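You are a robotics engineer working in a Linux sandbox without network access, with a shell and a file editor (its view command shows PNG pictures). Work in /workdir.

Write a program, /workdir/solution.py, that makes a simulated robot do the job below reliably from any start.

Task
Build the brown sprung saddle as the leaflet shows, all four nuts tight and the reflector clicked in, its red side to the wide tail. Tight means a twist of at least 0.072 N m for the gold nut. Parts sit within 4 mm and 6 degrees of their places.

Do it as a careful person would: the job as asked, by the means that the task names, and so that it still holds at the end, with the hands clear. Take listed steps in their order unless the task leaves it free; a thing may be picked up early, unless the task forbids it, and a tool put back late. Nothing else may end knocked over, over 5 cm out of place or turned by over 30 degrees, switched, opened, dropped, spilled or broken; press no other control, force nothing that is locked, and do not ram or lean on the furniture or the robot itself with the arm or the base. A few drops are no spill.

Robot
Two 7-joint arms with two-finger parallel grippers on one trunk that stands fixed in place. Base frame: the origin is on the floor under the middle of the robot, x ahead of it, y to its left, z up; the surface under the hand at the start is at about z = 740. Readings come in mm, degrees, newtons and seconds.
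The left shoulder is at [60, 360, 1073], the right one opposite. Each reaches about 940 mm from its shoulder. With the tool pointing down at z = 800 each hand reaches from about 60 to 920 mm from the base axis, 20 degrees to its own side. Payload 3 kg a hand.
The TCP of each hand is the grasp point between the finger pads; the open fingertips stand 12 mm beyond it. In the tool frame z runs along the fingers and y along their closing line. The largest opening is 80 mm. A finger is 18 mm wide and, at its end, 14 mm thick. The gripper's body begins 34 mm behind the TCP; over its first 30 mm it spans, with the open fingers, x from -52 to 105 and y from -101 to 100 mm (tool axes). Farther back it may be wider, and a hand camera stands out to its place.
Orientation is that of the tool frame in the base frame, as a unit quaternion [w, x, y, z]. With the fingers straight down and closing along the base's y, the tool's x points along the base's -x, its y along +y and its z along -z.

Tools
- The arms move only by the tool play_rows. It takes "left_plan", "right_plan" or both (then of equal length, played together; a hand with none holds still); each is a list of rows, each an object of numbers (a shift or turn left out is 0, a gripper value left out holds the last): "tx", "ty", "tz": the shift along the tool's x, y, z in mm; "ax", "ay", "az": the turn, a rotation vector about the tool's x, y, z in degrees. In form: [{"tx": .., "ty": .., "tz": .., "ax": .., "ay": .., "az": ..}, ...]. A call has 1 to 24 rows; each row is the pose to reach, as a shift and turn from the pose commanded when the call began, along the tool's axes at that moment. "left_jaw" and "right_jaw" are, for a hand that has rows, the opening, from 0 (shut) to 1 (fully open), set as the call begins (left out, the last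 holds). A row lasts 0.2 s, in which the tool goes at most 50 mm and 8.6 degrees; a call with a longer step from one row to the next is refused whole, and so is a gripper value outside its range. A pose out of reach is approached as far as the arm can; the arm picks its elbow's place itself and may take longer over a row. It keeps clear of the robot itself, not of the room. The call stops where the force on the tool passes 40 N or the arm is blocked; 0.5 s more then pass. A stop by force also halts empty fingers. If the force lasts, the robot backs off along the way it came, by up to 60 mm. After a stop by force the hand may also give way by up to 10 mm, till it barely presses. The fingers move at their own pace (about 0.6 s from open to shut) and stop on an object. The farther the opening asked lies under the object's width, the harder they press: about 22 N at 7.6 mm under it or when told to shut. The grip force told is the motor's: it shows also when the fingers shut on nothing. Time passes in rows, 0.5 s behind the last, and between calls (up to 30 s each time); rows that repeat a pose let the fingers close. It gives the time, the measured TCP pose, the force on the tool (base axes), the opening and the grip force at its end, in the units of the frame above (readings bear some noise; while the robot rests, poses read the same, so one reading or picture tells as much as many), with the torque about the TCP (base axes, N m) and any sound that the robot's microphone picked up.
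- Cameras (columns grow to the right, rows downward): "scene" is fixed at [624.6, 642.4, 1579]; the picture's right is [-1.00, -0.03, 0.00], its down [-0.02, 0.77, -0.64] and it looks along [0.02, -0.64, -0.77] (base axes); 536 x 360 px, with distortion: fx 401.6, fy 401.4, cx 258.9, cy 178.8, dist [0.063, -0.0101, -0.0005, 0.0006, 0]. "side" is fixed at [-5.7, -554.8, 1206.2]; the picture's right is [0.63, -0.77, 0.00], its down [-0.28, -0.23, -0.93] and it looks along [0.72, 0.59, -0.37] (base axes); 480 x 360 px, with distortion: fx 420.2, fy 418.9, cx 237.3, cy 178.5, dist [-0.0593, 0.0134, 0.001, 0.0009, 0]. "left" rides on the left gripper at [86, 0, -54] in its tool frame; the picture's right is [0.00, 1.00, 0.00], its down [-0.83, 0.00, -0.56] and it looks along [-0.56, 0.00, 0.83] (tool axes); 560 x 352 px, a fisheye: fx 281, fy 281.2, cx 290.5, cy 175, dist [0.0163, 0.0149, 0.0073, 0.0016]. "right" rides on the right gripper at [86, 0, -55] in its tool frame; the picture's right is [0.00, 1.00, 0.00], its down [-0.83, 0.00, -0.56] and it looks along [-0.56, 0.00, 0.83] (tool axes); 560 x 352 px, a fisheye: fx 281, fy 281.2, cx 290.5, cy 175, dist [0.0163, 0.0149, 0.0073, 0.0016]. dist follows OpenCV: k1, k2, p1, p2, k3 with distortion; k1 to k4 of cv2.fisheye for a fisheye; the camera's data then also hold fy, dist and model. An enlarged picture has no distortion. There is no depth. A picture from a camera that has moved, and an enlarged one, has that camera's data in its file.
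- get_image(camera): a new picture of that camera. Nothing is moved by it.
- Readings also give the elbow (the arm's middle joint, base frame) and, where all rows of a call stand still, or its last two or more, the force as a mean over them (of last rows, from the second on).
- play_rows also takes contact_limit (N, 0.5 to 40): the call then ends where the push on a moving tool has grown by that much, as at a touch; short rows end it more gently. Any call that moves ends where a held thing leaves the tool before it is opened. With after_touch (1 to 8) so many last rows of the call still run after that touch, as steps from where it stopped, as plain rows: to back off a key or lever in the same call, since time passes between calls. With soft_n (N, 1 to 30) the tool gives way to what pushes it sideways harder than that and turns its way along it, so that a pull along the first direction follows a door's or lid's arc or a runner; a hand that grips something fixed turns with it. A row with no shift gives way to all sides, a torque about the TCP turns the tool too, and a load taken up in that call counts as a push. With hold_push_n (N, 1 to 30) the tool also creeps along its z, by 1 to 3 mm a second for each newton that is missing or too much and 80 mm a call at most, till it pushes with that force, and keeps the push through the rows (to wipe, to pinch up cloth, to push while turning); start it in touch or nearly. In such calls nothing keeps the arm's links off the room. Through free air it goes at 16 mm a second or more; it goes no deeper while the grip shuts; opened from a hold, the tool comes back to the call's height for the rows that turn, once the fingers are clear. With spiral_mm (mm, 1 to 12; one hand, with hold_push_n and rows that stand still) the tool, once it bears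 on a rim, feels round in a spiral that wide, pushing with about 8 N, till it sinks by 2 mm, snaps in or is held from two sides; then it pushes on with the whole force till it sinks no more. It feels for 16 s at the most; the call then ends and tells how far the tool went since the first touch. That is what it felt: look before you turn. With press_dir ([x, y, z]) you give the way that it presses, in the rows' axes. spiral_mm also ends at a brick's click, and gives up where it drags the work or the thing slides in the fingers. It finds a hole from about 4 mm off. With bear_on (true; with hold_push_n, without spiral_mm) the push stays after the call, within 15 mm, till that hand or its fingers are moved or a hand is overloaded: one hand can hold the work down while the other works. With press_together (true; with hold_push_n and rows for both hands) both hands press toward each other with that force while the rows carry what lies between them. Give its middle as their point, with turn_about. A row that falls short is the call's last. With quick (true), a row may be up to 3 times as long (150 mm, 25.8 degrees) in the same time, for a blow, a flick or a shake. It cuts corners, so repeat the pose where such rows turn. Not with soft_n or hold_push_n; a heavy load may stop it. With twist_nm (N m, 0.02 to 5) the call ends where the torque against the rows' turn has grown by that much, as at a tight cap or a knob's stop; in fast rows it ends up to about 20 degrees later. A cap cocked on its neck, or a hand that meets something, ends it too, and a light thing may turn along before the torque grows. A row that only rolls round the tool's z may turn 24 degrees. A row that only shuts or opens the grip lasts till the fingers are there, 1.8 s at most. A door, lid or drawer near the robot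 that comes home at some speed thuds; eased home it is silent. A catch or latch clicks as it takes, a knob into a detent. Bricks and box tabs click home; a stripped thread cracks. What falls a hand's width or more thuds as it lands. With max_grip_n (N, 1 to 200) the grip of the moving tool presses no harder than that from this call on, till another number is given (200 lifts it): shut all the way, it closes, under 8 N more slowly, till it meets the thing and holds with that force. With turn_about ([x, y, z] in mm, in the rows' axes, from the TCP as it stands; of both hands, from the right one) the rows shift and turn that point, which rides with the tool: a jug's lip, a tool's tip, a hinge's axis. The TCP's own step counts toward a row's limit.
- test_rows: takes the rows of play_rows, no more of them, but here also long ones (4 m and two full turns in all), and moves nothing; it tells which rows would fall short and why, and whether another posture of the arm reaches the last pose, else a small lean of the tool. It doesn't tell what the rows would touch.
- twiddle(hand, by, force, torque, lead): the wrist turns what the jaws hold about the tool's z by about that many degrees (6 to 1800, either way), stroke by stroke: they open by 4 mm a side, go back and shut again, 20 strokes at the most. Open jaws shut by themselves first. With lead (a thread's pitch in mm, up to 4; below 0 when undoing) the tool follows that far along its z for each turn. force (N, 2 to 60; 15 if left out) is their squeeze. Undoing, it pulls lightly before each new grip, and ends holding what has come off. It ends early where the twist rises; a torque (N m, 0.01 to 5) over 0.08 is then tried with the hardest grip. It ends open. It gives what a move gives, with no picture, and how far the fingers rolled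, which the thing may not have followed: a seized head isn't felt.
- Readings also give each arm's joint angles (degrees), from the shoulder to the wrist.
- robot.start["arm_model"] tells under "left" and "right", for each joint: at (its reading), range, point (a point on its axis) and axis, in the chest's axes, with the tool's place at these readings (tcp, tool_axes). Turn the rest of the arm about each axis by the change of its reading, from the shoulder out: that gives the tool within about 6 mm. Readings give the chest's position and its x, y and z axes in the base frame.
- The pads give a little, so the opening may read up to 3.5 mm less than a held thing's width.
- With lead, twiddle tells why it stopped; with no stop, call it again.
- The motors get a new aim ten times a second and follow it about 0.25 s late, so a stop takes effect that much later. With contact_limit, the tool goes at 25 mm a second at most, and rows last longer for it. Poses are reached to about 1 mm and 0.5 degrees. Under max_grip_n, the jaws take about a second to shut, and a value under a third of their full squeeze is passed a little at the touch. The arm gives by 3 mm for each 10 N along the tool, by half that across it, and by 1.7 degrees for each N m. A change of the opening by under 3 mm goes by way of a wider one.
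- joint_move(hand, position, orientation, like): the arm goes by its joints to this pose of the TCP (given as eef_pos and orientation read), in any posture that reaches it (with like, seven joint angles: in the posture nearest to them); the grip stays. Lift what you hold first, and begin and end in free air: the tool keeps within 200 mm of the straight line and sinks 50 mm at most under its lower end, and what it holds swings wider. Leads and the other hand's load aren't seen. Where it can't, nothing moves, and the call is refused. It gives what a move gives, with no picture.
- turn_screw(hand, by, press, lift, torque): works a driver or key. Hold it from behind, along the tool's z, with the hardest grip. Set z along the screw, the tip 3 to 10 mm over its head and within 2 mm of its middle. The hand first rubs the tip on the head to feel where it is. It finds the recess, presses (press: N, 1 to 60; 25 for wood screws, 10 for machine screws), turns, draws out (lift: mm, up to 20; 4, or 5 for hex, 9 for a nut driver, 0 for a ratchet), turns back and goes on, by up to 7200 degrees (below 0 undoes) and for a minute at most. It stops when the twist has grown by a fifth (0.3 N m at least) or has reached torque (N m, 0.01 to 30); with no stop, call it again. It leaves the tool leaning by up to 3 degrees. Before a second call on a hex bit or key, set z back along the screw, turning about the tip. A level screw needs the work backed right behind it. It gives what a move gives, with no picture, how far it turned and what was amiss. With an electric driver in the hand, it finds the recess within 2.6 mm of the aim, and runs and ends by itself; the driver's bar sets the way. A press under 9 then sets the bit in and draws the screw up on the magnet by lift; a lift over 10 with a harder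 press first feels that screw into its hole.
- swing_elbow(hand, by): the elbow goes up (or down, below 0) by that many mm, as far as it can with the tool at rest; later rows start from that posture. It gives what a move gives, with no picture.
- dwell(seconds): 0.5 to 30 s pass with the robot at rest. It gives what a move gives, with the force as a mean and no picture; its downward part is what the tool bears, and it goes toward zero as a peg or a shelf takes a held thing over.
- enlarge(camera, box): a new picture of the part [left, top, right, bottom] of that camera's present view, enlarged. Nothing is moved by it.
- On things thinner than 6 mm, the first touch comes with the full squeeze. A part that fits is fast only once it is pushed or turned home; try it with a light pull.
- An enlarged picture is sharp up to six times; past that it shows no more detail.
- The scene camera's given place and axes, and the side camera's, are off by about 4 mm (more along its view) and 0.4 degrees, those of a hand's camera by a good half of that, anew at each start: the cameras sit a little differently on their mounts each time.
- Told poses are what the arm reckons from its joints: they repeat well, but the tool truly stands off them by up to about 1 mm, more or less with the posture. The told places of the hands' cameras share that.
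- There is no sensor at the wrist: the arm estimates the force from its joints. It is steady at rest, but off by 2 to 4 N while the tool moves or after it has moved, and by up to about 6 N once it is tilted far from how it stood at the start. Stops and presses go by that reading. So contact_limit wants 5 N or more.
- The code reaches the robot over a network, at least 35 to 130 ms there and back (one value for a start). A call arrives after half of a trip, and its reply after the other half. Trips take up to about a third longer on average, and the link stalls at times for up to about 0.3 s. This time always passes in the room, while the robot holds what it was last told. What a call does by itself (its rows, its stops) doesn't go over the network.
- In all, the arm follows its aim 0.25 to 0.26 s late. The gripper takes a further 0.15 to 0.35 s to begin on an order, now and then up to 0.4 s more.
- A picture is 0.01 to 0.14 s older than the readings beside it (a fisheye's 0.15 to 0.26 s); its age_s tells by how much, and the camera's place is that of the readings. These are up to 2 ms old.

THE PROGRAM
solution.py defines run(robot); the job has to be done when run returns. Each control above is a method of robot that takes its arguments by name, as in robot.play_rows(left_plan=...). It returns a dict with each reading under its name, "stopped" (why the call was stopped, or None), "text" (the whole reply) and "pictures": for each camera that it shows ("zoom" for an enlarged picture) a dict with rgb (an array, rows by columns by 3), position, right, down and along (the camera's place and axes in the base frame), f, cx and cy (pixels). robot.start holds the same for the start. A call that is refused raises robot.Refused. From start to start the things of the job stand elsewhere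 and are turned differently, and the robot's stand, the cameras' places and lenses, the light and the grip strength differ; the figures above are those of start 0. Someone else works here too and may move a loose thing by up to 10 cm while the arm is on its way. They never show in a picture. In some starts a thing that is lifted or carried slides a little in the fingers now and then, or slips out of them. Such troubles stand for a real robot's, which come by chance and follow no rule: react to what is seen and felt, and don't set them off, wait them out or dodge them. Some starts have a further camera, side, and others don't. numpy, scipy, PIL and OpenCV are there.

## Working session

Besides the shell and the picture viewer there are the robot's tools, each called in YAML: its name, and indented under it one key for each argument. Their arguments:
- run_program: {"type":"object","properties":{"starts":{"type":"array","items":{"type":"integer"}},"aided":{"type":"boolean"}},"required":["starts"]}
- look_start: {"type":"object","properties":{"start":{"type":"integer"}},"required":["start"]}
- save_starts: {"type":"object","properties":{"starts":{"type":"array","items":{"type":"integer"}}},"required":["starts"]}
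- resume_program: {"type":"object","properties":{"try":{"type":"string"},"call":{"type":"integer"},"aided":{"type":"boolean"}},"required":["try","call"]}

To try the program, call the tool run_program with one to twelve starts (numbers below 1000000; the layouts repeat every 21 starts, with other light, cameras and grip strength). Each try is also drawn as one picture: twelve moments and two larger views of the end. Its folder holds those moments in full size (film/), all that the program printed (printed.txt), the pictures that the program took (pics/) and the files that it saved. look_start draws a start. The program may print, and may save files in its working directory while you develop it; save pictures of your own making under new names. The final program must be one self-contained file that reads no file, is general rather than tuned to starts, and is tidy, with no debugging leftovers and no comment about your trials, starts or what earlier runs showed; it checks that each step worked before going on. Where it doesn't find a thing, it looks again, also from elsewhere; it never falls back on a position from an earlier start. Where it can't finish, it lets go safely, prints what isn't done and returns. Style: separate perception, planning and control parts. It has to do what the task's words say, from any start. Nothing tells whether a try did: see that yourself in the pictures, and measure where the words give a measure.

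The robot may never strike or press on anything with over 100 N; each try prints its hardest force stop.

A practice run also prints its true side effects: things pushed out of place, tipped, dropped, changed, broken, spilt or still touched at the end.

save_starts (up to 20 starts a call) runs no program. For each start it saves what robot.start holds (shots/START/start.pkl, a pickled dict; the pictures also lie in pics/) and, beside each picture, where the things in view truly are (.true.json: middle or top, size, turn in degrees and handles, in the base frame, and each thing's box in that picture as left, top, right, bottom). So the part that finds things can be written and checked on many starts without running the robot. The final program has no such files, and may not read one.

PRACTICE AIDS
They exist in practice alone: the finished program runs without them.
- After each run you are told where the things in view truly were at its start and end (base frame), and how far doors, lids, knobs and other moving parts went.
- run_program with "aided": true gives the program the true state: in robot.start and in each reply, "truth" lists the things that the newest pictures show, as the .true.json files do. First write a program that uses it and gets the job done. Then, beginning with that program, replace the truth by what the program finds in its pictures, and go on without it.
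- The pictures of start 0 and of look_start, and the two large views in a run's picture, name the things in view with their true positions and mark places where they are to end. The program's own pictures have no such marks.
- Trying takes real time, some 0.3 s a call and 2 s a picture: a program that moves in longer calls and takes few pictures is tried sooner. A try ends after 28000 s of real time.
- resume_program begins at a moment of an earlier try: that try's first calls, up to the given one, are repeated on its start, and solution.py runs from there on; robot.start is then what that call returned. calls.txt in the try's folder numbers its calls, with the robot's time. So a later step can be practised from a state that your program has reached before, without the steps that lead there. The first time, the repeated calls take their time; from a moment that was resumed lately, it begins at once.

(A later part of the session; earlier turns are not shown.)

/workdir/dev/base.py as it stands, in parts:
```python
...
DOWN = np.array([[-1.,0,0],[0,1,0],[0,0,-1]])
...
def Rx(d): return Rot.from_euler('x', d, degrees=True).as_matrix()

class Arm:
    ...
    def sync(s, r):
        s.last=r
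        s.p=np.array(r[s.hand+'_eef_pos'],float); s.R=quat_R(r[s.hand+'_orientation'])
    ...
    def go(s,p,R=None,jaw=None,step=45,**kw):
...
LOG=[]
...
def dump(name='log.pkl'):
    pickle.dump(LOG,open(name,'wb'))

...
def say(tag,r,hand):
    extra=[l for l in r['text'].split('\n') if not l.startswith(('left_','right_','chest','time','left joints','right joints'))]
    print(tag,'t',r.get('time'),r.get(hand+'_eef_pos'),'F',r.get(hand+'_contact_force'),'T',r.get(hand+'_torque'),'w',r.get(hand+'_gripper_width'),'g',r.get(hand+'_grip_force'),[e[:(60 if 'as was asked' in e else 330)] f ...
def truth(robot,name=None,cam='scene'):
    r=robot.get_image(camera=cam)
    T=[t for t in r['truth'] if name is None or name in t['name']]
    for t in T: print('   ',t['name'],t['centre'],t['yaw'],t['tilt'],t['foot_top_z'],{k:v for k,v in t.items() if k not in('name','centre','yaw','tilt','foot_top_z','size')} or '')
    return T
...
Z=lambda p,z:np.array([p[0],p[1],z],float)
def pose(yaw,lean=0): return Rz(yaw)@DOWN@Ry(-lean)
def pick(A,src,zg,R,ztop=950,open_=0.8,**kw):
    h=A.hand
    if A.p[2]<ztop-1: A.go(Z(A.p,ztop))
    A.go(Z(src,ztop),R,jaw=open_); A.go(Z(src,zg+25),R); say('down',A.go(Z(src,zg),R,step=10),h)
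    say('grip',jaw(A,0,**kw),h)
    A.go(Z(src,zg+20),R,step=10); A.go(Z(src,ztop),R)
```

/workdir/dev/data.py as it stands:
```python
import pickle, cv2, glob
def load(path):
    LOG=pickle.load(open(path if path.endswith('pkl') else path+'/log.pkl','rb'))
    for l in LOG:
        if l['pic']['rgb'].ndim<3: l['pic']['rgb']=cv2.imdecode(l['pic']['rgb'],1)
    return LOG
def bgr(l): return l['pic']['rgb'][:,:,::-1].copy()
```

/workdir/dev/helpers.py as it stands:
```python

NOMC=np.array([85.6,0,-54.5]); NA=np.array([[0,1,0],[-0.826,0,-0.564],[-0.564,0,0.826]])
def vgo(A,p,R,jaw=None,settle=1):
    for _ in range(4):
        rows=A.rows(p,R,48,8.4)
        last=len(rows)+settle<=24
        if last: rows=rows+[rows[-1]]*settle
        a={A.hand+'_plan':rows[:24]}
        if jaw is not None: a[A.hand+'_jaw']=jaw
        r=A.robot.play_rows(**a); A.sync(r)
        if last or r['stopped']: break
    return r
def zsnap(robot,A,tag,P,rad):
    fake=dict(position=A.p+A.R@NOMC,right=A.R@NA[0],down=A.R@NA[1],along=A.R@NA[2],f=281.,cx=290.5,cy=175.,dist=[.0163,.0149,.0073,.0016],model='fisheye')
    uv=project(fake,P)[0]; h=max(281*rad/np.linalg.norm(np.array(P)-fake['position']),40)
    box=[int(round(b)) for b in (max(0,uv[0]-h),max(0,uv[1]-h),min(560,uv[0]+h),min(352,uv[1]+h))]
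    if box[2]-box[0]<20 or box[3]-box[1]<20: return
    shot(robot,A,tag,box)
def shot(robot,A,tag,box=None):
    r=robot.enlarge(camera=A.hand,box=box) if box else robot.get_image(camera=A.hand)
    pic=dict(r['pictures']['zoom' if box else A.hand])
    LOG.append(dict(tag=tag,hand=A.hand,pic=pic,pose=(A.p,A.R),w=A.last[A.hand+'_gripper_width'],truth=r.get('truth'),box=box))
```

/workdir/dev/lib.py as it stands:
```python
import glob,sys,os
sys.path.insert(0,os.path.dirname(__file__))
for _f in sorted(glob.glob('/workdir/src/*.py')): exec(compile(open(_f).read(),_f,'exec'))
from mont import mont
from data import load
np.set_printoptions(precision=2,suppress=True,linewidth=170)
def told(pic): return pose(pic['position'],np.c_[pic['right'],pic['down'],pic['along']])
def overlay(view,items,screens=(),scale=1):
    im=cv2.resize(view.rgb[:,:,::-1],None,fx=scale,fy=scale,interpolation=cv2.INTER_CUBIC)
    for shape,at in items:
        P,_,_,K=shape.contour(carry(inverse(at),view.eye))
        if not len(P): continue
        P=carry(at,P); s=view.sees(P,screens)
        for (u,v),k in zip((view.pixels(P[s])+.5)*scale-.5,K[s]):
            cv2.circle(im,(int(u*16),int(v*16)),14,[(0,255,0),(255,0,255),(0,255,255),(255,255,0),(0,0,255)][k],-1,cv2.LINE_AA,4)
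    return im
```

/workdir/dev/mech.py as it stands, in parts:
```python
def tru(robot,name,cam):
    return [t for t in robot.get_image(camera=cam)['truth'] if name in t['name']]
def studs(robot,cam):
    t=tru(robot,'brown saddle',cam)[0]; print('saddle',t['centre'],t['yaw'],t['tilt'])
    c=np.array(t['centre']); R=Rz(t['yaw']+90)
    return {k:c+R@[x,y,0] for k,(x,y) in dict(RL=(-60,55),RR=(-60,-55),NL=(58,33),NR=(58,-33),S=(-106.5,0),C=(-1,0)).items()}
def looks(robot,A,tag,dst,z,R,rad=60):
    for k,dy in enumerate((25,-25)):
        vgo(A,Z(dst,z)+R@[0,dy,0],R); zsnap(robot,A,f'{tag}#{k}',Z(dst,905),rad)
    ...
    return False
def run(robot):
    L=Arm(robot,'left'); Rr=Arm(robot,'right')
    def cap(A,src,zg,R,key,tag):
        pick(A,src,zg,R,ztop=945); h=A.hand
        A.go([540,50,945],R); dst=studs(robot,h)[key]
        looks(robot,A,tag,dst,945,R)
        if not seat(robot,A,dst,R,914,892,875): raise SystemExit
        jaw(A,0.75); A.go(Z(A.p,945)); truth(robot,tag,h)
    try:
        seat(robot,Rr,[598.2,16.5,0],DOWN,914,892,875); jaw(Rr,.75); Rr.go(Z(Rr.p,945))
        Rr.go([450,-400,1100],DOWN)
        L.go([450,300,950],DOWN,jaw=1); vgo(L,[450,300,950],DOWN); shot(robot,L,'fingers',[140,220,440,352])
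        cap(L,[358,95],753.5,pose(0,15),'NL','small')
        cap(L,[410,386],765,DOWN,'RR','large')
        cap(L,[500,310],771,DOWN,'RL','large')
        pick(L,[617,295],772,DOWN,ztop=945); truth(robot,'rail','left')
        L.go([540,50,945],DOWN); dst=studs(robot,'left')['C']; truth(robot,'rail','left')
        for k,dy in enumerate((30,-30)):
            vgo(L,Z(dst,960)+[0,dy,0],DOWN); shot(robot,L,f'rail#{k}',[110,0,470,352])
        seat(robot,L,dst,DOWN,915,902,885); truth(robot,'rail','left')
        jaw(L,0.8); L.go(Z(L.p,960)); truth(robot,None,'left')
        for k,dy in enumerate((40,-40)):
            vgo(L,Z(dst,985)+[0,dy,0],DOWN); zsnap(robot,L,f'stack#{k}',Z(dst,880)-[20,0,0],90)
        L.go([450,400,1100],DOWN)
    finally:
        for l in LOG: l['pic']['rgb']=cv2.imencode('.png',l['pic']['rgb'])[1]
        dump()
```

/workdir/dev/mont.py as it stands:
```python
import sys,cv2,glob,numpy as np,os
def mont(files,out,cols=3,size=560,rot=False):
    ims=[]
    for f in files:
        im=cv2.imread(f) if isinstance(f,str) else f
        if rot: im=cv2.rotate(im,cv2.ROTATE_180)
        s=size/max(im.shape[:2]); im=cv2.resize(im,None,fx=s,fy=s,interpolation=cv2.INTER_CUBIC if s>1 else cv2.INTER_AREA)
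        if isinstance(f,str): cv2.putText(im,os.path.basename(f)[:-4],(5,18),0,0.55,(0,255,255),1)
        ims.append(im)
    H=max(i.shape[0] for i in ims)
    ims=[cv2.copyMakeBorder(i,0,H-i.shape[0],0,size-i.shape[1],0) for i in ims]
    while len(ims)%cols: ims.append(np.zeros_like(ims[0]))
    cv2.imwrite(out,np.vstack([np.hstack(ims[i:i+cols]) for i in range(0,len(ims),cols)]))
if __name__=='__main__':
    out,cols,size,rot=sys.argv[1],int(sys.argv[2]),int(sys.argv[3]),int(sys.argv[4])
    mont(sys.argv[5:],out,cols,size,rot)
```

resume_program:
  try: "008_start5"
  call: 69
  aided: true

```text
start 5: the program ran to its end; ended at 194 s after 84 calls; force stops 0; side effects: none; picture: runs/010_start5/film.png
truly, at the start (base frame, mm): wide coil spring middle [522.0, 407.0, 775.0], turned 151.0 degrees; large spring cap middle [410.0, 386.0, 758.0], turned -55.0 degrees; wide coil spring middle [480.0, 209.0, 775.0], turned -21.0 degrees; large spring cap middle [500.0, 310.0, 764.0], turned -90.0 degrees; slim coil spring middle [493.0, -292.0, 775.0], turned 36.0 degrees; small spring cap middle [358.0, 95.0, 746.0], turned -160.0 degrees; slim coil spring middle [490.0, -100.0, 775.0], turned 163.0 degrees; small spring cap middle [618.0, -254.0, 758.0], turned 105.0 degrees; rail frame middle [615.0, 295.0, 770.0], turned -90.0 degrees; gold nut middle [550.0, -140.0, 768.0], turned -90.0 degrees; gold nut middle [550.0, -195.0, 768.0], turned -73.0 degrees; gold nut middle [602.0, -140.0, 768.0], turned -56.0 degrees; gold nut middle [602.0, -195.0, 768.0], turned -39.0 degrees; tail reflector middle [410.0, -130.0, 772.0], turned 15.0 degrees; brown saddle middle [540.0, 50.0, 825.0], turned -90.0 degrees; saddle work board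 middle [540.0, 50.0, 777.0], turned -90.0 degrees
truly, at the end (base frame, mm): wide coil spring middle [480.0, -5.0, 853.0], turned 150.0 degrees; large spring cap middle [480.0, -5.0, 877.0], turned -55.0 degrees; wide coil spring middle [480.0, 104.0, 853.0], turned 69.0 degrees; large spring cap middle [480.0, 105.0, 877.0], turned -90.0 degrees; slim coil spring middle [597.0, 17.0, 853.0], turned 36.0 degrees; small spring cap middle [599.0, 83.0, 877.0], turned -160.0 degrees; slim coil spring middle [598.0, 83.0, 853.0], turned 75.0 degrees; small spring cap middle [598.0, 18.0, 877.0], turned 107.0 degrees; rail frame middle [537.0, 50.0, 892.0], turned -90.0 degrees; gold nut middle [550.0, -140.0, 768.0], turned -90.0 degrees; gold nut middle [550.0, -195.0, 768.0], turned -73.0 degrees; gold nut middle [602.0, -140.0, 768.0], turned -56.0 degrees; gold nut middle [602.0, -195.0, 768.0], turned -39.0 degrees; tail reflector middle [410.0, -130.0, 772.0], turned 14.0 degrees
9] F [-1.6, -0.5, 3.4] T [-0.04, -0.33, -0.11] w 41.7 g 38.2 []
saddle [540.0, 50.0, 825.0] -90.0 0
touch(0, 0) t 147.0 [480.7, -5.3, 888.2] F [1.9, -0.6, 1.6] T [0.03, 0.32, 0.02] w 41.7 g 37.6 ['stopped in row 9 (left hand): the force on the tool changed ']
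    large spring cap [480.0, -6.0, 877.0] -55.0 0 [871.0, 883.0] 
    large spring cap [500.0, 310.0, 764.0] -90.0 0 [758.0, 770.0] 
down t 154.5 [499.9, 309.6, 770.9] F [-0.3, -0.7, 2.5] T [0.34, 0.07, -0.21] w 63.6 g 0.0 []
grip t 156.5 [500.0, 309.7, 770.8] F [-0.3, -0.6, 1.9] T [0.33, 0.03, -0.22] w 41.7 g 37.8 []
saddle [540.0, 50.0, 825.0] -90.0 0
touch(0, 0) t 166.8 [480.9, 104.8, 888.1] F [-0.2, -1.9, 3.3] T [0.38, -0.03, -0.04] w 41.7 g 37.8 ['stopped in row 9 (left hand): the force on the tool changed ']
    large spring cap [480.0, -6.0, 877.0] -55.0 0 [871.0, 883.0] 
    large spring cap [480.0, 105.0, 877.0] -90.0 0 [871.0, 883.0] 
down t 174.0 [617.4, 295.7, 772.8] F [0.4, 0.0, 0.4] T [0.25, 0.06, -0.05] w 63.6 g 0.0 []
grip t 175.9 [617.5, 295.4, 772.0] F [0.1, -0.2, 0.2] T [0.15, -0.04, -0.08] w 47.9 g 37.8 []
    rail frame [614.0, 294.0, 943.0] -90.0 1 [931.0, 955.0] 
saddle [540.0, 50.0, 825.0] -90.0 0
    rail frame [537.0, 50.0, 942.0] -90.0 0 [931.0, 954.0] 
touch(0, 0) t 186.1 [539.5, 49.5, 894.1] F [-1.3, 0.3, 3.2] T [-0.14, -0.09, -0.15] w 47.9 g 37.4 ['stopped in row 8 (left hand): the force on the tool changed ']
    rail frame [537.0, 49.0, 892.0] -90.0 0 [881.0, 903.0] 
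    wide coil spring [480.0, -5.0, 853.0] 150.0 0 [830.0, 876.0] 
    large spring cap [480.0, -5.0, 877.0] -55.0 0 [871.0, 883.0] 
    wide coil spring [480.0, 104.0, 853.0] 69.0 0 [830.0, 876.0] 
    large spring cap [480.0, 105.0, 877.0] -90.0 0 [871.0, 883.0] 
    slim coil spring [597.0, 17.0, 853.0] 36.0 0 [830.0, 876.0] 
    small spring cap [599.0, 83.0, 877.0] -160.0 0 [871.0, 883.0] 
    slim coil spring [598.0, 83.0, 853.0] 75.0 0 [830.0, 876.0] 
    small spring cap [598.0, 18.0, 877.0] 107.0 0 [871.0, 883.0] 
    rail frame [537.0, 50.0, 892.0] -90.0 0 [881.0, 903.0] 
    gold nut [550.0, -140.0, 768.0] -90.0 0 [764.0, 772.0] 
    gold nut [550.0, -195.0, 768.0] -73.0 0 [764.0, 772.0] 
    gold nut [602.0, -140.0, 768.0] -56.0 0 [764.0, 772.0] 
    gold nut [602.0, -195.0, 768.0] -39.0 0 [764.0, 772.0] 
    tail reflector [410.0, -130.0, 772.0] 14.0 0 [752.0, 792.0] 
    brown saddle [540.0, 50.0, 825.0] -90.0 0 [752.0, 897.0] 
    saddle work board [540.0, 50.0, 777.0] -90.0 0 [740.0, 814.0]
```

```bash
cd /workdir && grep -E "touch|saddle \[|rail|grip" runs/010_start5/printed.txt | cut -c1-150; tail -1 runs/010_start5/calls.txt; python3 - <<'E'
import sys; sys.path.insert(0,'dev')
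from lib import *
from data import bgr
L=load('runs/010_start5')
mont([bgr(l) for l in L if l['tag']!='fingers'][-6:],'view/a.png',3,560)
E
```

```text
touch(0, 0) t 97.6 [598.7, 16.8, 888.1] F [1.6, 0.8, 2.6] T [-0.05, 0.07, 0.14] w 31.9 g 37.8 ['stopped in row 10 (right hand): the force on the tool 
grip t 113.6 [358.1, 94.0, 754.1] F [0.3, 0.5, -0.6] T [-0.15, -0.1, -0.21] w 33.3 g 37.7 []
saddle [540.0, 50.0, 825.0] -90.0 0
touch(0, 0) t 123.8 [598.7, 83.2, 885.1] F [-3.5, 0.8, 4.4] T [0.07, -0.12, -0.02] w 33.3 g 37.9 ['stopped in row 10 (left hand): the force on the too
grip t 134.8 [409.5, 385.6, 764.9] F [-1.6, -0.5, 3.4] T [-0.04, -0.33, -0.11] w 41.7 g 38.2 []
saddle [540.0, 50.0, 825.0] -90.0 0
touch(0, 0) t 147.0 [480.7, -5.3, 888.2] F [1.9, -0.6, 1.6] T [0.03, 0.32, 0.02] w 41.7 g 37.6 ['stopped in row 9 (left hand): the force on the tool c
grip t 156.5 [500.0, 309.7, 770.8] F [-0.3, -0.6, 1.9] T [0.33, 0.03, -0.22] w 41.7 g 37.8 []
saddle [540.0, 50.0, 825.0] -90.0 0
touch(0, 0) t 166.8 [480.9, 104.8, 888.1] F [-0.2, -1.9, 3.3] T [0.38, -0.03, -0.04] w 41.7 g 37.8 ['stopped in row 9 (left hand): the force on the to
grip t 175.9 [617.5, 295.4, 772.0] F [0.1, -0.2, 0.2] T [0.15, -0.04, -0.08] w 47.9 g 37.8 []
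    rail frame [614.0, 294.0, 943.0] -90.0 1 [931.0, 955.0] 
saddle [540.0, 50.0, 825.0] -90.0 0
    rail frame [537.0, 50.0, 942.0] -90.0 0 [931.0, 954.0] 
touch(0, 0) t 186.1 [539.5, 49.5, 894.1] F [-1.3, 0.3, 3.2] T [-0.14, -0.09, -0.15] w 47.9 g 37.4 ['stopped in row 8 (left hand): the force on the too
    rail frame [537.0, 49.0, 892.0] -90.0 0 [881.0, 903.0] 
    rail frame [537.0, 50.0, 892.0] -90.0 0 [881.0, 903.0] 
    brown saddle [540.0, 50.0, 825.0] -90.0 0 [752.0, 897.0] 
153 193.6 s play_rows
```

View /workdir/view/a.png

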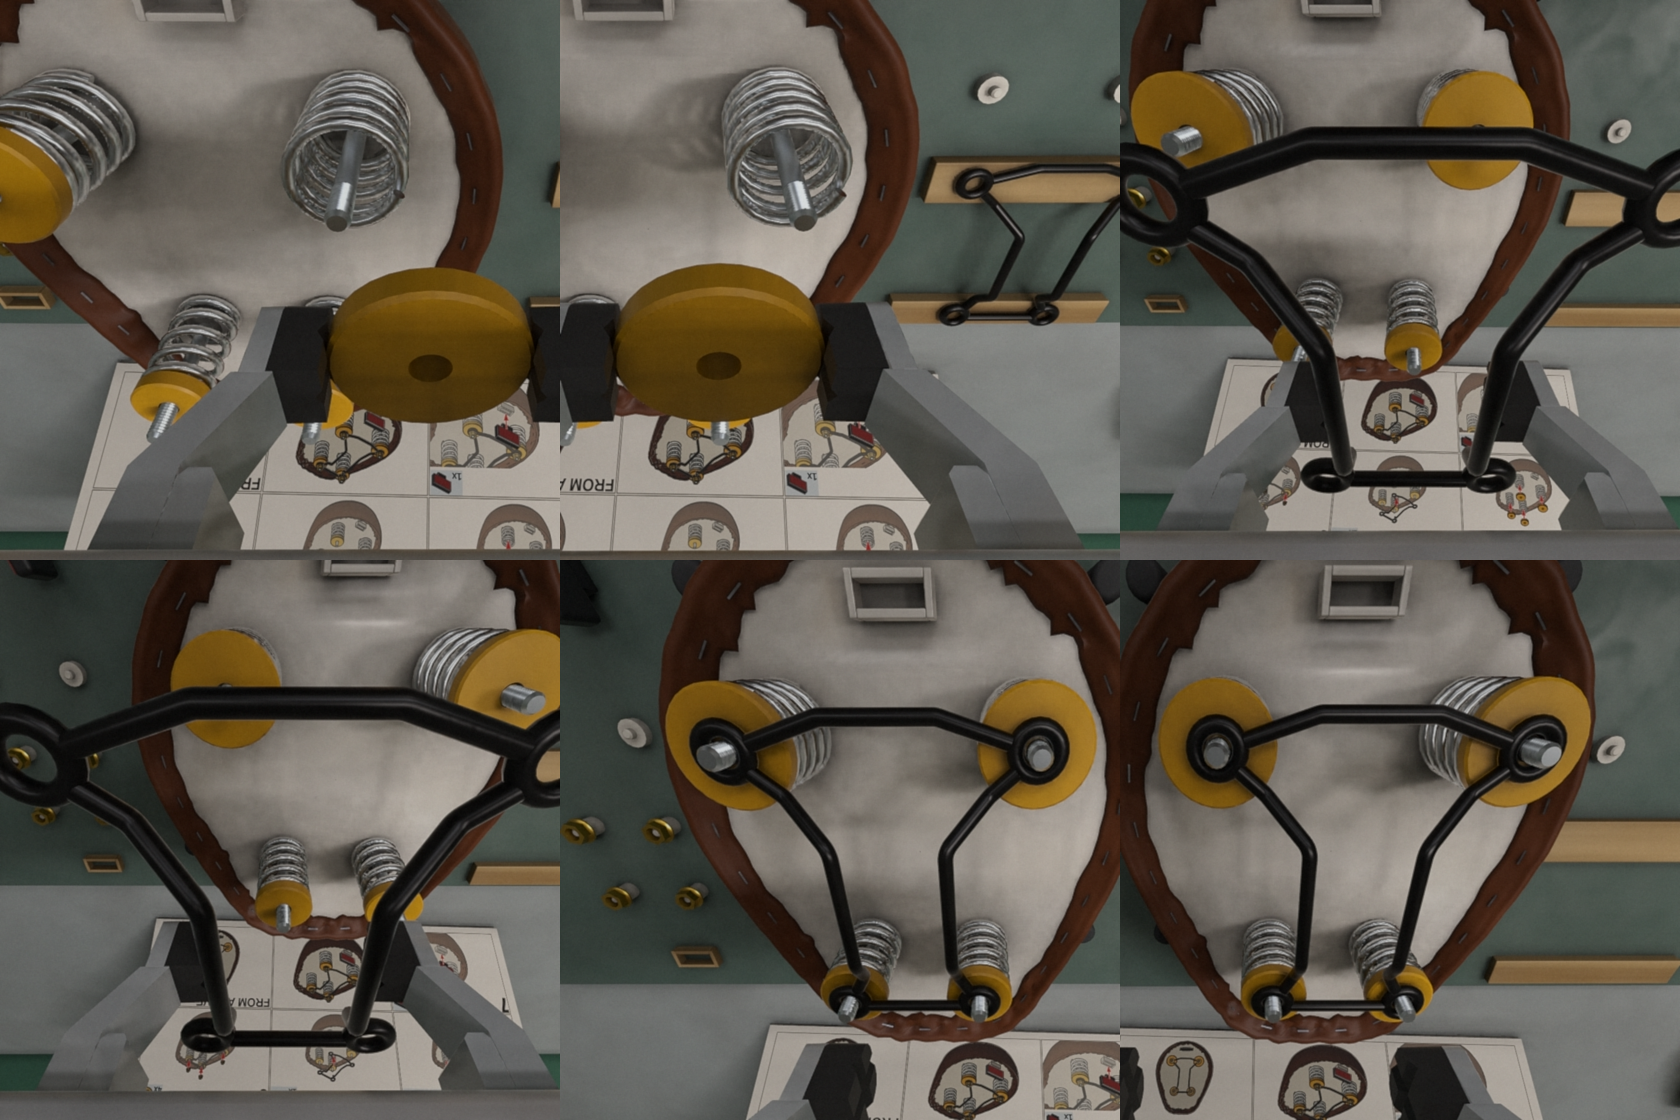

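```bash
cd /workdir && python3 - <<'E'
s=open('dev/mech.py').read()
s=s[:s.index('def run')]
s+='''
def run(robot):
    A=Arm(robot,'right'); h='right'
    try:
        A.go([450,-300,950],DOWN,jaw=1); vgo(A,[450,-300,950],DOWN); shot(robot,A,'fingers',[140,220,440,352])
        for src,yaw,key in (([550,-140],0,'RR'),([550,-195],17,'NR')):
            R=pose(yaw)
            pick(A,src,778,R,ztop=945,open_=.4); truth(robot,'nut',h)
            R=DOWN
            A.go([540,50,945],R); dst=studs(robot,h)[key]
            looks(robot,A,'nut',dst,940,R,35)
            A.go(Z(dst,918),R); r=A.go(Z(dst,900),R,step=3,contact_limit=8); say('touch',r,h)
            zsnap(robot,A,'on',Z(dst,900),30); print([t for t in tru(robot,'nut',h) if t['centre'][2]>800])
            for k in range(4):
                r=robot.twiddle(hand=h,by=720,lead=1.25,torque=0.1); A.sync(r); say('tw',r,h); print('yaw',Rot.from_matrix(A.R@DOWN.T).as_rotvec(degrees=True))
                zsnap(robot,A,'tw',Z(dst,900),30); print([t for t in tru(robot,'nut',h) if t['centre'][2]>800]); studs(robot,h)
                if r['stopped']: break
            A.go(Z(A.p,945))
    finally:
        for l in LOG: l['pic']['rgb']=cv2.imencode('.png',l['pic']['rgb'])[1]
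        dump()
'''
open('dev/mech3.py','w').write(s)
E
cat dev/base.py dev/helpers.py dev/mech3.py > solution.py
```

```text
(no output)
```

resume_program:
  try: "010_start5"
  call: 153
  aided: true

```text
start 5: the program ran to its end; ended at 410 s after 59 calls; force stops 1, the hardest at 42 N; side effects: none; picture: runs/011_start5/film.png
truly, at the start (base frame, mm): wide coil spring middle [522.0, 407.0, 775.0], turned 151.0 degrees; large spring cap middle [410.0, 386.0, 758.0], turned -55.0 degrees; wide coil spring middle [480.0, 209.0, 775.0], turned -21.0 degrees; large spring cap middle [500.0, 310.0, 764.0], turned -90.0 degrees; slim coil spring middle [493.0, -292.0, 775.0], turned 36.0 degrees; small spring cap middle [358.0, 95.0, 746.0], turned -160.0 degrees; slim coil spring middle [490.0, -100.0, 775.0], turned 163.0 degrees; small spring cap middle [618.0, -254.0, 758.0], turned 105.0 degrees; rail frame middle [615.0, 295.0, 770.0], turned -90.0 degrees; gold nut middle [550.0, -140.0, 768.0], turned -90.0 degrees; gold nut middle [550.0, -195.0, 768.0], turned -73.0 degrees; gold nut middle [602.0, -140.0, 768.0], turned -56.0 degrees; gold nut middle [602.0, -195.0, 768.0], turned -39.0 degrees; tail reflector middle [410.0, -130.0, 772.0], turned 15.0 degrees; brown saddle middle [540.0, 50.0, 825.0], turned -90.0 degrees; saddle work board middle [540.0, 50.0, 777.0], turned -90.0 degrees
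truly, at the end (base frame, mm): wide coil spring middle [480.0, -5.0, 853.0], turned 149.0 degrees; large spring cap middle [480.0, -5.0, 877.0], turned -56.0 degrees; wide coil spring middle [482.0, 105.0, 853.0], turned 69.0 degrees; large spring cap middle [481.0, 104.0, 877.0], turned -90.0 degrees; slim coil spring middle [598.0, 16.0, 853.0], turned 34.0 degrees; small spring cap middle [598.0, 82.0, 877.0], turned -161.0 degrees; slim coil spring middle [598.0, 82.0, 853.0], turned 74.0 degrees; small spring cap middle [598.0, 16.0, 877.0], turned 105.0 degrees; rail frame middle [536.0, 50.0, 892.0], turned -90.0 degrees; gold nut middle [550.0, -140.0, 768.0], turned -90.0 degrees; gold nut middle [598.0, 16.0, 893.0], turned -122.0 degrees; gold nut middle [602.0, -140.0, 768.0], turned -56.0 degrees; gold nut middle [602.0, -195.0, 768.0], turned -39.0 degrees; tail reflector middle [410.0, -130.0, 772.0], turned 14.0 degrees; brown saddle middle [541.0, 49.0, 825.0], turned -90.0 degrees; saddle work board middle [540.0, 50.0, 777.0], turned -90.0 degrees
lled: 0.0', 'strokes: 0', 'stopped: the jaws are shut, and hold nothing']
yaw [ 0.3 -0.2 -0.1]
[]
saddle [540.0, 50.0, 825.0] -90.0 0
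down t 220.3 [549.9, -194.5, 778.5] F [0.6, 0.1, 2.1] T [-0.03, 0.1, 0.06] w 31.9 g 0.1 ['stops so far: 1, the hardest at 42 N']
grip t 222.2 [550.0, -194.7, 778.5] F [0.3, -0.9, 1.8] T [0.08, 0.01, -0.01] w 12.0 g 38.3 ['stops so far: 1, the hardest at 42 N']
    gold nut [550.0, -140.0, 768.0] -90.0 0 [764.0, 772.0] 
    gold nut [549.0, -195.0, 934.0] -73.0 0 [930.0, 938.0] 
    gold nut [602.0, -140.0, 768.0] -56.0 0 [764.0, 772.0] 
    gold nut [602.0, -195.0, 768.0] -39.0 0 [764.0, 772.0] 
saddle [540.0, 50.0, 825.0] -90.0 0
touch t 231.3 [598.5, 16.6, 910.6] F [-0.3, 0.3, 2.7] T [-0.01, 0.03, 0.06] w 12.0 g 38.0 ['stops so far: 1, the hardest at 42 N', 'stopped in row 6 (right hand): the force on the tool changed']
[{'name': 'gold nut', 'centre': [598.0, 17.0, 900.0], 'size': [17.0, 17.0, 8.0], 'yaw': -90.0, 'tilt': 0, 'foot_top_z': [896.0, 904.0]}]
tw t 280.8 [598.0, 16.4, 908.6] F [1.1, 0.3, 0.3] T [0.01, 0.15, -0.02] w 20.4 g 0.1 ['stops so far: 1, the hardest at 42 N', 'fingers rolled: 720.0', 'strokes: 6']
yaw [ 0.1  0.1 -0.9]
[{'name': 'gold nut', 'centre': [598.0, 17.0, 898.0], 'size': [17.0, 17.0, 8.0], 'yaw': -91.0, 'tilt': 0, 'foot_top_z': [894.0, 902.0]}]
saddle [540.0, 50.0, 825.0] -90.0 0
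tw t 331.6 [597.8, 16.1, 906.3] F [1.1, 0.5, 1.1] T [-0.02, 0.07, 0.1] w 21.6 g 0.0 ['stops so far: 1, the hardest at 42 N', 'fingers rolled: 720.0', 'strokes: 6']
yaw [-0.1 -0.2 -2.4]
[{'name': 'gold nut', 'centre': [598.0, 16.0, 895.0], 'size': [17.0, 17.0, 8.0], 'yaw': -92.0, 'tilt': 0, 'foot_top_z': [891.0, 899.0]}]
saddle [540.0, 49.0, 825.0] -90.0 0
tw t 384.8 [597.8, 15.7, 907.4] F [0.3, 0.6, 0.5] T [0.0, 0.02, 0.04] w 21.6 g 0.2 ['stops so far: 1, the hardest at 42 N', 'fingers rolled: 720.0', 'strokes: 6']
yaw [-0.1 -0.5 -3.2]
[{'name': 'gold nut', 'centre': [598.0, 16.0, 893.0], 'size': [17.0, 17.0, 8.0], 'yaw': -91.0, 'tilt': 0, 'foot_top_z': [889.0, 897.0]}]
saddle [541.0, 49.0, 825.0] -90.0 0
tw t 408.8 [597.8, 14.8, 906.6] F [0.4, 0.7, 1.4] T [-0.1, 0.04, -0.01] w 21.6 g 0.0 ['stops so far: 1, the hardest at 42 N', 'fingers rolled: 63.0', 'strokes: 3', 'stopped: the twist at the wrist rose to the torque asked for']
yaw [-0.4 -0.4 85.8]
[{'name': 'gold nut', 'centre': [598.0, 16.0, 893.0], 'size': [17.0, 17.0, 8.0], 'yaw': -122.0, 'tilt': 0, 'foot_top_z': [889.0, 897.0]}]
saddle [541.0, 49.0, 825.0] -90.0 0
```

```bash
cd /workdir && cut -c1-520 runs/011_start5/printed.txt | grep -v "768.0\]" | head -24; python3 - <<'E'
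import sys; sys.path.insert(0,'dev')
from lib import *
from data import bgr
L=load('runs/011_start5')
mont([bgr(l) for l in L if l['tag']!='fingers'][:12],'view/a.png',4,400)
E
```

```text
down t 201.2 [553.8, -140.1, 797.4] F [-0.5, 1.2, 2.6] T [-0.05, -0.02, 0.13] w 32.2 g 0.0 ['stops so far: 1, the hardest at 42 N', 'stopped in row 3 (right hand): the force on the tool passed its limit at 42 N (the readings are from after the stop); the commanded pose is now the measured one']
grip t 203.2 [554.7, -141.6, 798.3] F [-0.1, -0.4, 6.1] T [0.42, 0.08, 0.14] w 0.0 g 28.5 ['stops so far: 1, the hardest at 42 N']
saddle [540.0, 50.0, 825.0] -90.0 0
touch t 211.7 [480.3, -4.5, 909.2] F [0.4, -0.5, 1.6] T [0.13, -0.04, 0.13] w 0.0 g 28.8 ['stops so far: 1, the hardest at 42 N', 'stopped in row 6 (right hand): the force on the tool changed']
[]
tw t 213.8 [480.4, -4.6, 909.2] F [1.2, -0.2, 0.8] T [0.06, 0.12, 0.05] w 0.0 g 28.2 ['stops so far: 1, the hardest at 42 N', 'fingers rolled: 0.0', 'strokes: 0', 'stopped: the jaws are shut, and hold nothing']
yaw [ 0.3 -0.2 -0.1]
[]
saddle [540.0, 50.0, 825.0] -90.0 0
down t 220.3 [549.9, -194.5, 778.5] F [0.6, 0.1, 2.1] T [-0.03, 0.1, 0.06] w 31.9 g 0.1 ['stops so far: 1, the hardest at 42 N']
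grip t 222.2 [550.0, -194.7, 778.5] F [0.3, -0.9, 1.8] T [0.08, 0.01, -0.01] w 12.0 g 38.3 ['stops so far: 1, the hardest at 42 N']
    gold nut [549.0, -195.0, 934.0] -73.0 0 [930.0, 938.0] 
saddle [540.0, 50.0, 825.0] -90.0 0
touch t 231.3 [598.5, 16.6, 910.6] F [-0.3, 0.3, 2.7] T [-0.01, 0.03, 0.06] w 12.0 g 38.0 ['stops so far: 1, the hardest at 42 N', 'stopped in row 6 (right hand): the force on the tool changed']
[{'name': 'gold nut', 'centre': [598.0, 17.0, 900.0], 'size': [17.0, 17.0, 8.0], 'yaw': -90.0, 'tilt': 0, 'foot_top_z': [896.0, 904.0]}]
tw t 280.8 [598.0, 16.4, 908.6] F [1.1, 0.3, 0.3] T [0.01, 0.15, -0.02] w 20.4 g 0.1 ['stops so far: 1, the hardest at 42 N', 'fingers rolled: 720.0', 'strokes: 6']
yaw [ 0.1  0.1 -0.9]
[{'name': 'gold nut', 'centre': [598.0, 17.0, 898.0], 'size': [17.0, 17.0, 8.0], 'yaw': -91.0, 'tilt': 0, 'foot_top_z': [894.0, 902.0]}]
saddle [540.0, 50.0, 825.0] -90.0 0
tw t 331.6 [597.8, 16.1, 906.3] F [1.1, 0.5, 1.1] T [-0.02, 0.07, 0.1] w 21.6 g 0.0 ['stops so far: 1, the hardest at 42 N', 'fingers rolled: 720.0', 'strokes: 6']
yaw [-0.1 -0.2 -2.4]
[{'name': 'gold nut', 'centre': [598.0, 16.0, 895.0], 'size': [17.0, 17.0, 8.0], 'yaw': -92.0, 'tilt': 0, 'foot_top_z': [891.0, 899.0]}]
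saddle [540.0, 49.0, 825.0] -90.0 0
tw t 384.8 [597.8, 15.7, 907.4] F [0.3, 0.6, 0.5] T [0.0, 0.02, 0.04] w 21.6 g 0.2 ['stops so far: 1, the hardest at 42 N', 'fingers rolled: 720.0', 'strokes: 6']
```

View /workdir/view/a.png

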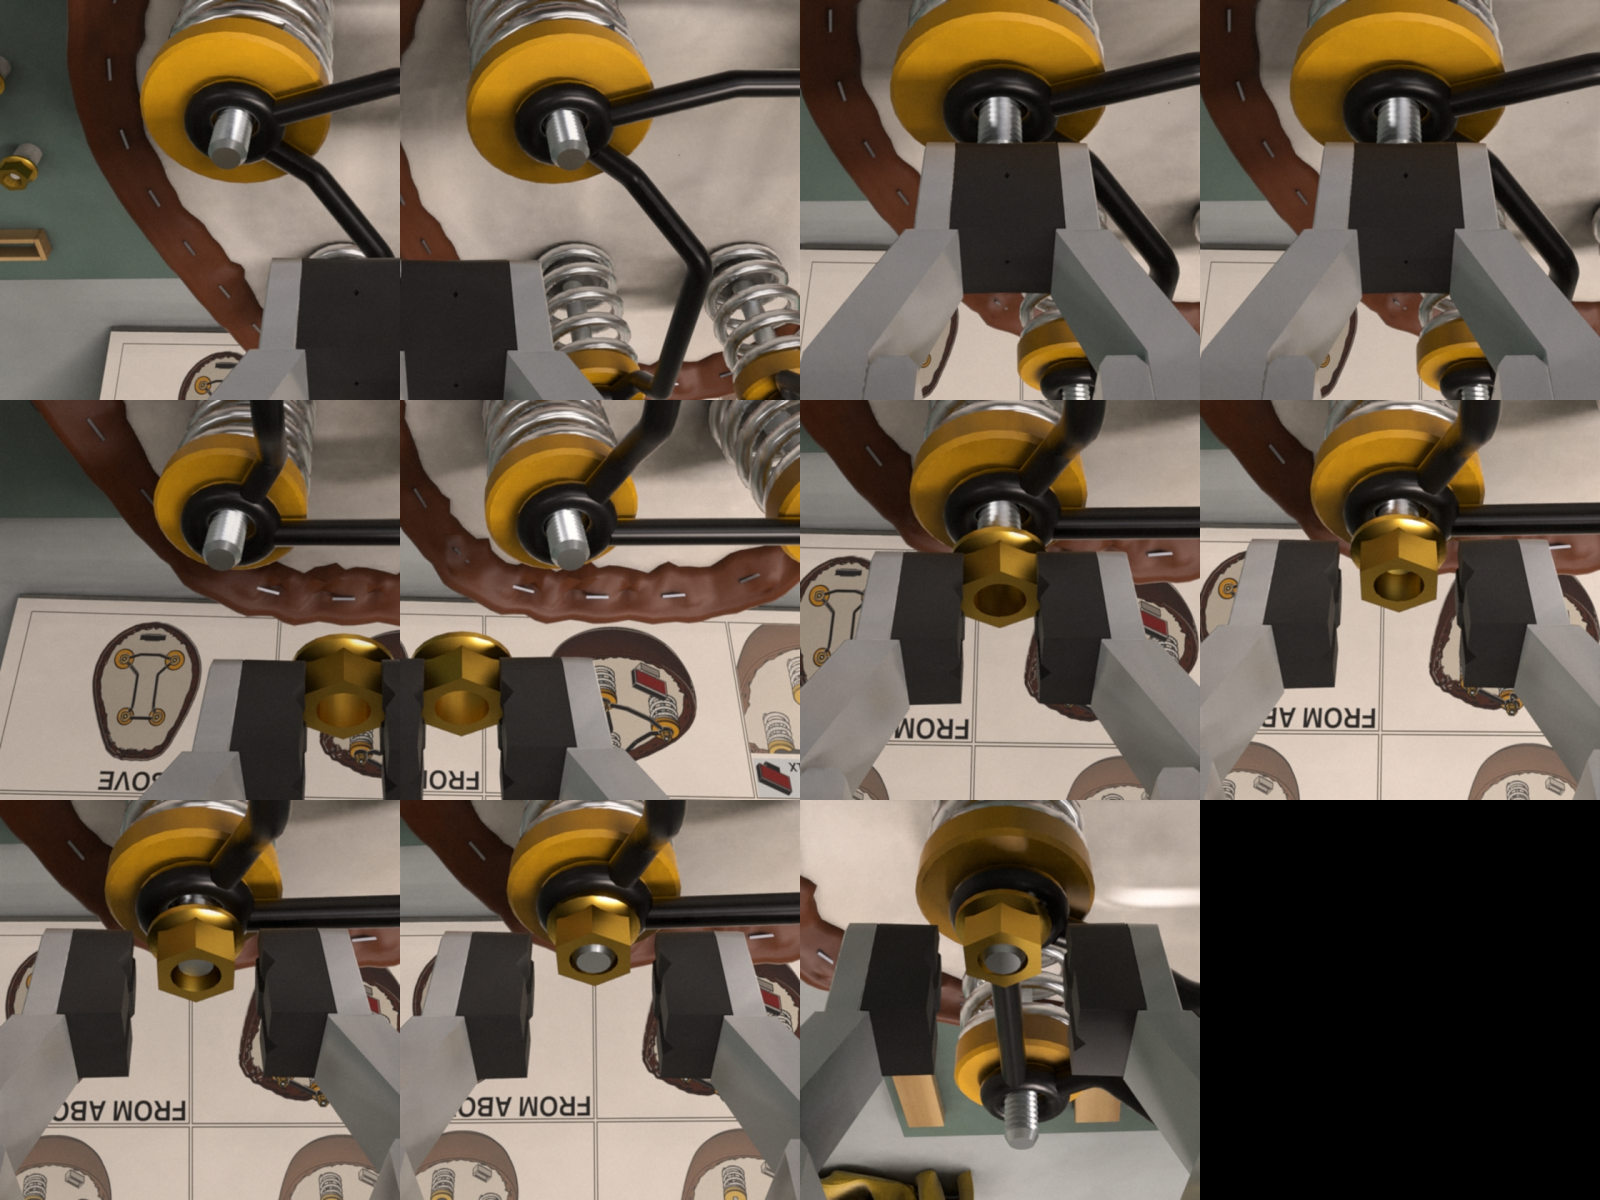

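```bash
cd /workdir && tail -14 runs/011_start5/calls.txt | tr '\n' ';'; python3 - <<'E'
s=open('dev/mech.py').read()
s=s[:s.index('def run')]
s+='''
def run(robot):
    A=Arm(robot,'right'); h='right'
    def nutstate():
        T=robot.get_image(camera=h)['truth']; print('     ',[(t['centre'],t['yaw']) for t in T if ('nut' in t['name'] and t['centre'][2]>800) or 'brown' in t['name']])
    try:
        dst=A.p.copy()
        A.go(Z(dst,915)); A.go(Z(dst,915),pose(-60)); say('down',A.go(Z(dst,903.5),pose(-60),step=4,contact_limit=10),h); nutstate()
        for tq in (0.03,0.05,0.08,0.1,0.1,0.15,0.2,0.3,0.45):
            r=robot.twiddle(hand=h,by=60,lead=1.25,torque=tq); A.sync(r); say(f'tw {tq}',r,h); print('     yaw',Rot.from_matrix(A.R@DOWN.T).as_rotvec(degrees=True)); nutstate()
        A.go(Z(A.p,950))
        # reflector
        A.go([410,-130,950],pose(104)); A.go([410,-130,950],pose(104)@Rx(0),jaw=.5)
        for k,dy in enumerate((40,-40)):
            vgo(A,np.array([410,-150,900])+pose(104)@[0,dy,0],pose(104)); zsnap(robot,A,f'refl#{k}',[410,-130,772],50)
    finally:
        for l in LOG: l['pic']['rgb']=cv2.imencode('.png',l['pic']['rgb'])[1]
        dump()
'''
open('dev/mech4.py','w').write(s)
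E
cat dev/base.py dev/helpers.py dev/mech4.py > solution.py
```

```text
199 281.0 s get_image;200 331.6 s twiddle;201 331.7 s enlarge;202 331.7 s get_image;203 331.8 s get_image;204 384.8 s twiddle;205 384.9 s enlarge;206 384.9 s get_image;207 385.0 s get_image;208 408.8 s twiddle;209 408.8 s enlarge;210 408.9 s get_image;211 408.9 s get_image;212 409.6 s play_rows;
```

resume_program:
  try: "011_start5"
  call: 207
  aided: true

```text
start 5: the program ran to its end; ended at 540 s after 29 calls; force stops 1, the hardest at 42 N; side effects: none; picture: runs/012_start5/film.png
truly, at the start (base frame, mm): wide coil spring middle [522.0, 407.0, 775.0], turned 151.0 degrees; large spring cap middle [410.0, 386.0, 758.0], turned -55.0 degrees; wide coil spring middle [480.0, 209.0, 775.0], turned -21.0 degrees; large spring cap middle [500.0, 310.0, 764.0], turned -90.0 degrees; slim coil spring middle [493.0, -292.0, 775.0], turned 36.0 degrees; small spring cap middle [358.0, 95.0, 746.0], turned -160.0 degrees; slim coil spring middle [490.0, -100.0, 775.0], turned 163.0 degrees; small spring cap middle [618.0, -254.0, 758.0], turned 105.0 degrees; rail frame middle [615.0, 295.0, 770.0], turned -90.0 degrees; gold nut middle [550.0, -140.0, 768.0], turned -90.0 degrees; gold nut middle [550.0, -195.0, 768.0], turned -73.0 degrees; gold nut middle [602.0, -140.0, 768.0], turned -56.0 degrees; gold nut middle [602.0, -195.0, 768.0], turned -39.0 degrees; tail reflector middle [410.0, -130.0, 772.0], turned 15.0 degrees; brown saddle middle [540.0, 50.0, 825.0], turned -90.0 degrees; saddle work board middle [540.0, 50.0, 777.0], turned -90.0 degrees
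truly, at the end (base frame, mm): wide coil spring middle [484.0, -7.0, 853.0], turned 151.0 degrees; large spring cap middle [484.0, -8.0, 877.0], turned -55.0 degrees; wide coil spring middle [483.0, 101.0, 853.0], turned 70.0 degrees; large spring cap middle [482.0, 101.0, 877.0], turned -89.0 degrees; slim coil spring middle [601.0, 16.0, 853.0], turned 35.0 degrees; small spring cap middle [600.0, 82.0, 877.0], turned -159.0 degrees; slim coil spring middle [600.0, 82.0, 853.0], turned 76.0 degrees; small spring cap middle [602.0, 17.0, 877.0], turned 106.0 degrees; rail frame middle [540.0, 49.0, 892.0], turned -89.0 degrees; gold nut middle [550.0, -140.0, 768.0], turned -90.0 degrees; gold nut middle [602.0, 16.0, 893.0], turned -136.0 degrees; gold nut middle [602.0, -140.0, 768.0], turned -56.0 degrees; gold nut middle [602.0, -195.0, 768.0], turned -39.0 degrees; tail reflector middle [410.0, -130.0, 772.0], turned 14.0 degrees; brown saddle middle [543.0, 48.0, 825.0], turned -89.0 degrees; saddle work board middle [540.0, 50.0, 777.0], turned -90.0 degrees
okes: 2', 'stopped: the twist at the wrist rose to the torque asked for']
     yaw [  0.    0.1 -60.9]
      [([598.0, 16.0, 893.0], -91.0), ([541.0, 49.0, 825.0], -90.0)]
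tw 0.05 t 419.0 [597.6, 16.3, 903.4] F [0.6, 0.4, 0.8] T [0.03, 0.05, 0.15] w 21.6 g 0.0 ['stops so far: 1, the hardest at 42 N', 'fingers rolled: 2.0', 'strokes: 2', 'stopped: the twist at the wrist rose to the torque asked for']
     yaw [ -0.1   0.  -62.3]
      [([598.0, 16.0, 893.0], -92.0), ([541.0, 49.0, 825.0], -90.0)]
tw 0.08 t 431.6 [597.7, 16.3, 903.2] F [0.8, 1.0, -0.1] T [-0.06, 0.02, 0.07] w 21.6 g 0.1 ['stops so far: 1, the hardest at 42 N', 'fingers rolled: 1.0', 'strokes: 2', 'stopped: the twist at the wrist rose to the torque asked for']
     yaw [ -0.1  -0.1 -67.6]
      [([598.0, 16.0, 893.0], -97.0), ([541.0, 49.0, 825.0], -90.0)]
tw 0.1 t 445.7 [598.6, 16.7, 903.5] F [-0.2, 1.0, 0.6] T [-0.08, 0.03, 0.06] w 21.6 g 0.0 ['stops so far: 1, the hardest at 42 N', 'fingers rolled: 60.0', 'strokes: 1']
     yaw [  0.   -0.1 -82.6]
      [([599.0, 16.0, 893.0], -114.0), ([541.0, 49.0, 825.0], -90.0)]
tw 0.1 t 459.9 [598.9, 16.6, 904.0] F [-0.3, -0.6, 0.9] T [0.04, 0.02, 0.02] w 21.6 g 0.7 ['stops so far: 1, the hardest at 42 N', 'fingers rolled: 60.0', 'strokes: 1']
     yaw [ -0.1  -0.3 -87.7]
      [([599.0, 16.0, 893.0], -128.0), ([541.0, 49.0, 825.0], -90.0)]
tw 0.15 t 490.7 [600.6, 14.7, 903.2] F [0.7, -2.9, 1.2] T [0.1, 0.1, 0.09] w 42.6 g 0.1 ['stops so far: 1, the hardest at 42 N', 'fingers rolled: 47.0', 'strokes: 2', 'stopped: the twist at the wrist rose to the torque asked for']
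     yaw [ -0.4  -0.1 -90.6]
      [([601.0, 15.0, 893.0], -133.0), ([543.0, 48.0, 825.0], -90.0)]
tw 0.2 t 506.0 [601.2, 14.9, 903.3] F [1.5, 1.1, 0.9] T [-0.11, 0.15, 0.04] w 22.7 g 0.1 ['stops so far: 1, the hardest at 42 N', 'fingers rolled: 60.0', 'strokes: 1']
     yaw [ -0.4  -0.4 -89.4]
      [([602.0, 16.0, 893.0], -135.0), ([543.0, 48.0, 825.0], -89.0)]
tw 0.3 t 520.5 [601.0, 14.5, 903.3] F [1.5, 0.5, 0.8] T [0.04, 0.11, 0.04] w 22.7 g 0.1 ['stops so far: 1, the hardest at 42 N', 'fingers rolled: 60.0', 'strokes: 1']
     yaw [ -0.4  -0.3 -88.5]
      [([602.0, 16.0, 893.0], -136.0), ([543.0, 48.0, 825.0], -89.0)]
tw 0.45 t 534.0 [601.2, 14.3, 903.4] F [0.5, -0.2, 0.6] T [0.13, 0.05, -0.01] w 28.0 g 0.3 ['stops so far: 1, the hardest at 42 N', 'fingers rolled: 60.0', 'strokes: 1']
     yaw [ -0.5  -0.1 -87.7]
      [([602.0, 16.0, 893.0], -136.0), ([543.0, 48.0, 825.0], -89.0)]
```

```bash
cd /workdir; sed "s/'stops so far: 1, the hardest at 42 N', //" runs/012_start5/printed.txt | cut -c1-300 | head -12
```

```text
down t 389.0 [597.5, 16.3, 903.1] F [0.6, 0.5, 2.1] T [0.03, 0.08, 0.06] w 21.6 g 0.1 ['stops so far: 1, the hardest at 42 N']
      [([598.0, 16.0, 893.0], -91.0), ([541.0, 49.0, 825.0], -90.0)]
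tw 0.03 t 401.0 [597.6, 16.3, 903.3] F [0.4, -0.1, 1.4] T [0.09, -0.02, 0.12] w 21.6 g 0.1 ['fingers rolled: 0.0', 'strokes: 2', 'stopped: the twist at the wrist rose to the torque asked for']
     yaw [  0.    0.1 -60.9]
      [([598.0, 16.0, 893.0], -91.0), ([541.0, 49.0, 825.0], -90.0)]
tw 0.05 t 419.0 [597.6, 16.3, 903.4] F [0.6, 0.4, 0.8] T [0.03, 0.05, 0.15] w 21.6 g 0.0 ['fingers rolled: 2.0', 'strokes: 2', 'stopped: the twist at the wrist rose to the torque asked for']
     yaw [ -0.1   0.  -62.3]
      [([598.0, 16.0, 893.0], -92.0), ([541.0, 49.0, 825.0], -90.0)]
tw 0.08 t 431.6 [597.7, 16.3, 903.2] F [0.8, 1.0, -0.1] T [-0.06, 0.02, 0.07] w 21.6 g 0.1 ['fingers rolled: 1.0', 'strokes: 2', 'stopped: the twist at the wrist rose to the torque asked for']
     yaw [ -0.1  -0.1 -67.6]
      [([598.0, 16.0, 893.0], -97.0), ([541.0, 49.0, 825.0], -90.0)]
tw 0.1 t 445.7 [598.6, 16.7, 903.5] F [-0.2, 1.0, 0.6] T [-0.08, 0.03, 0.06] w 21.6 g 0.0 ['fingers rolled: 60.0', 'strokes: 1']
```

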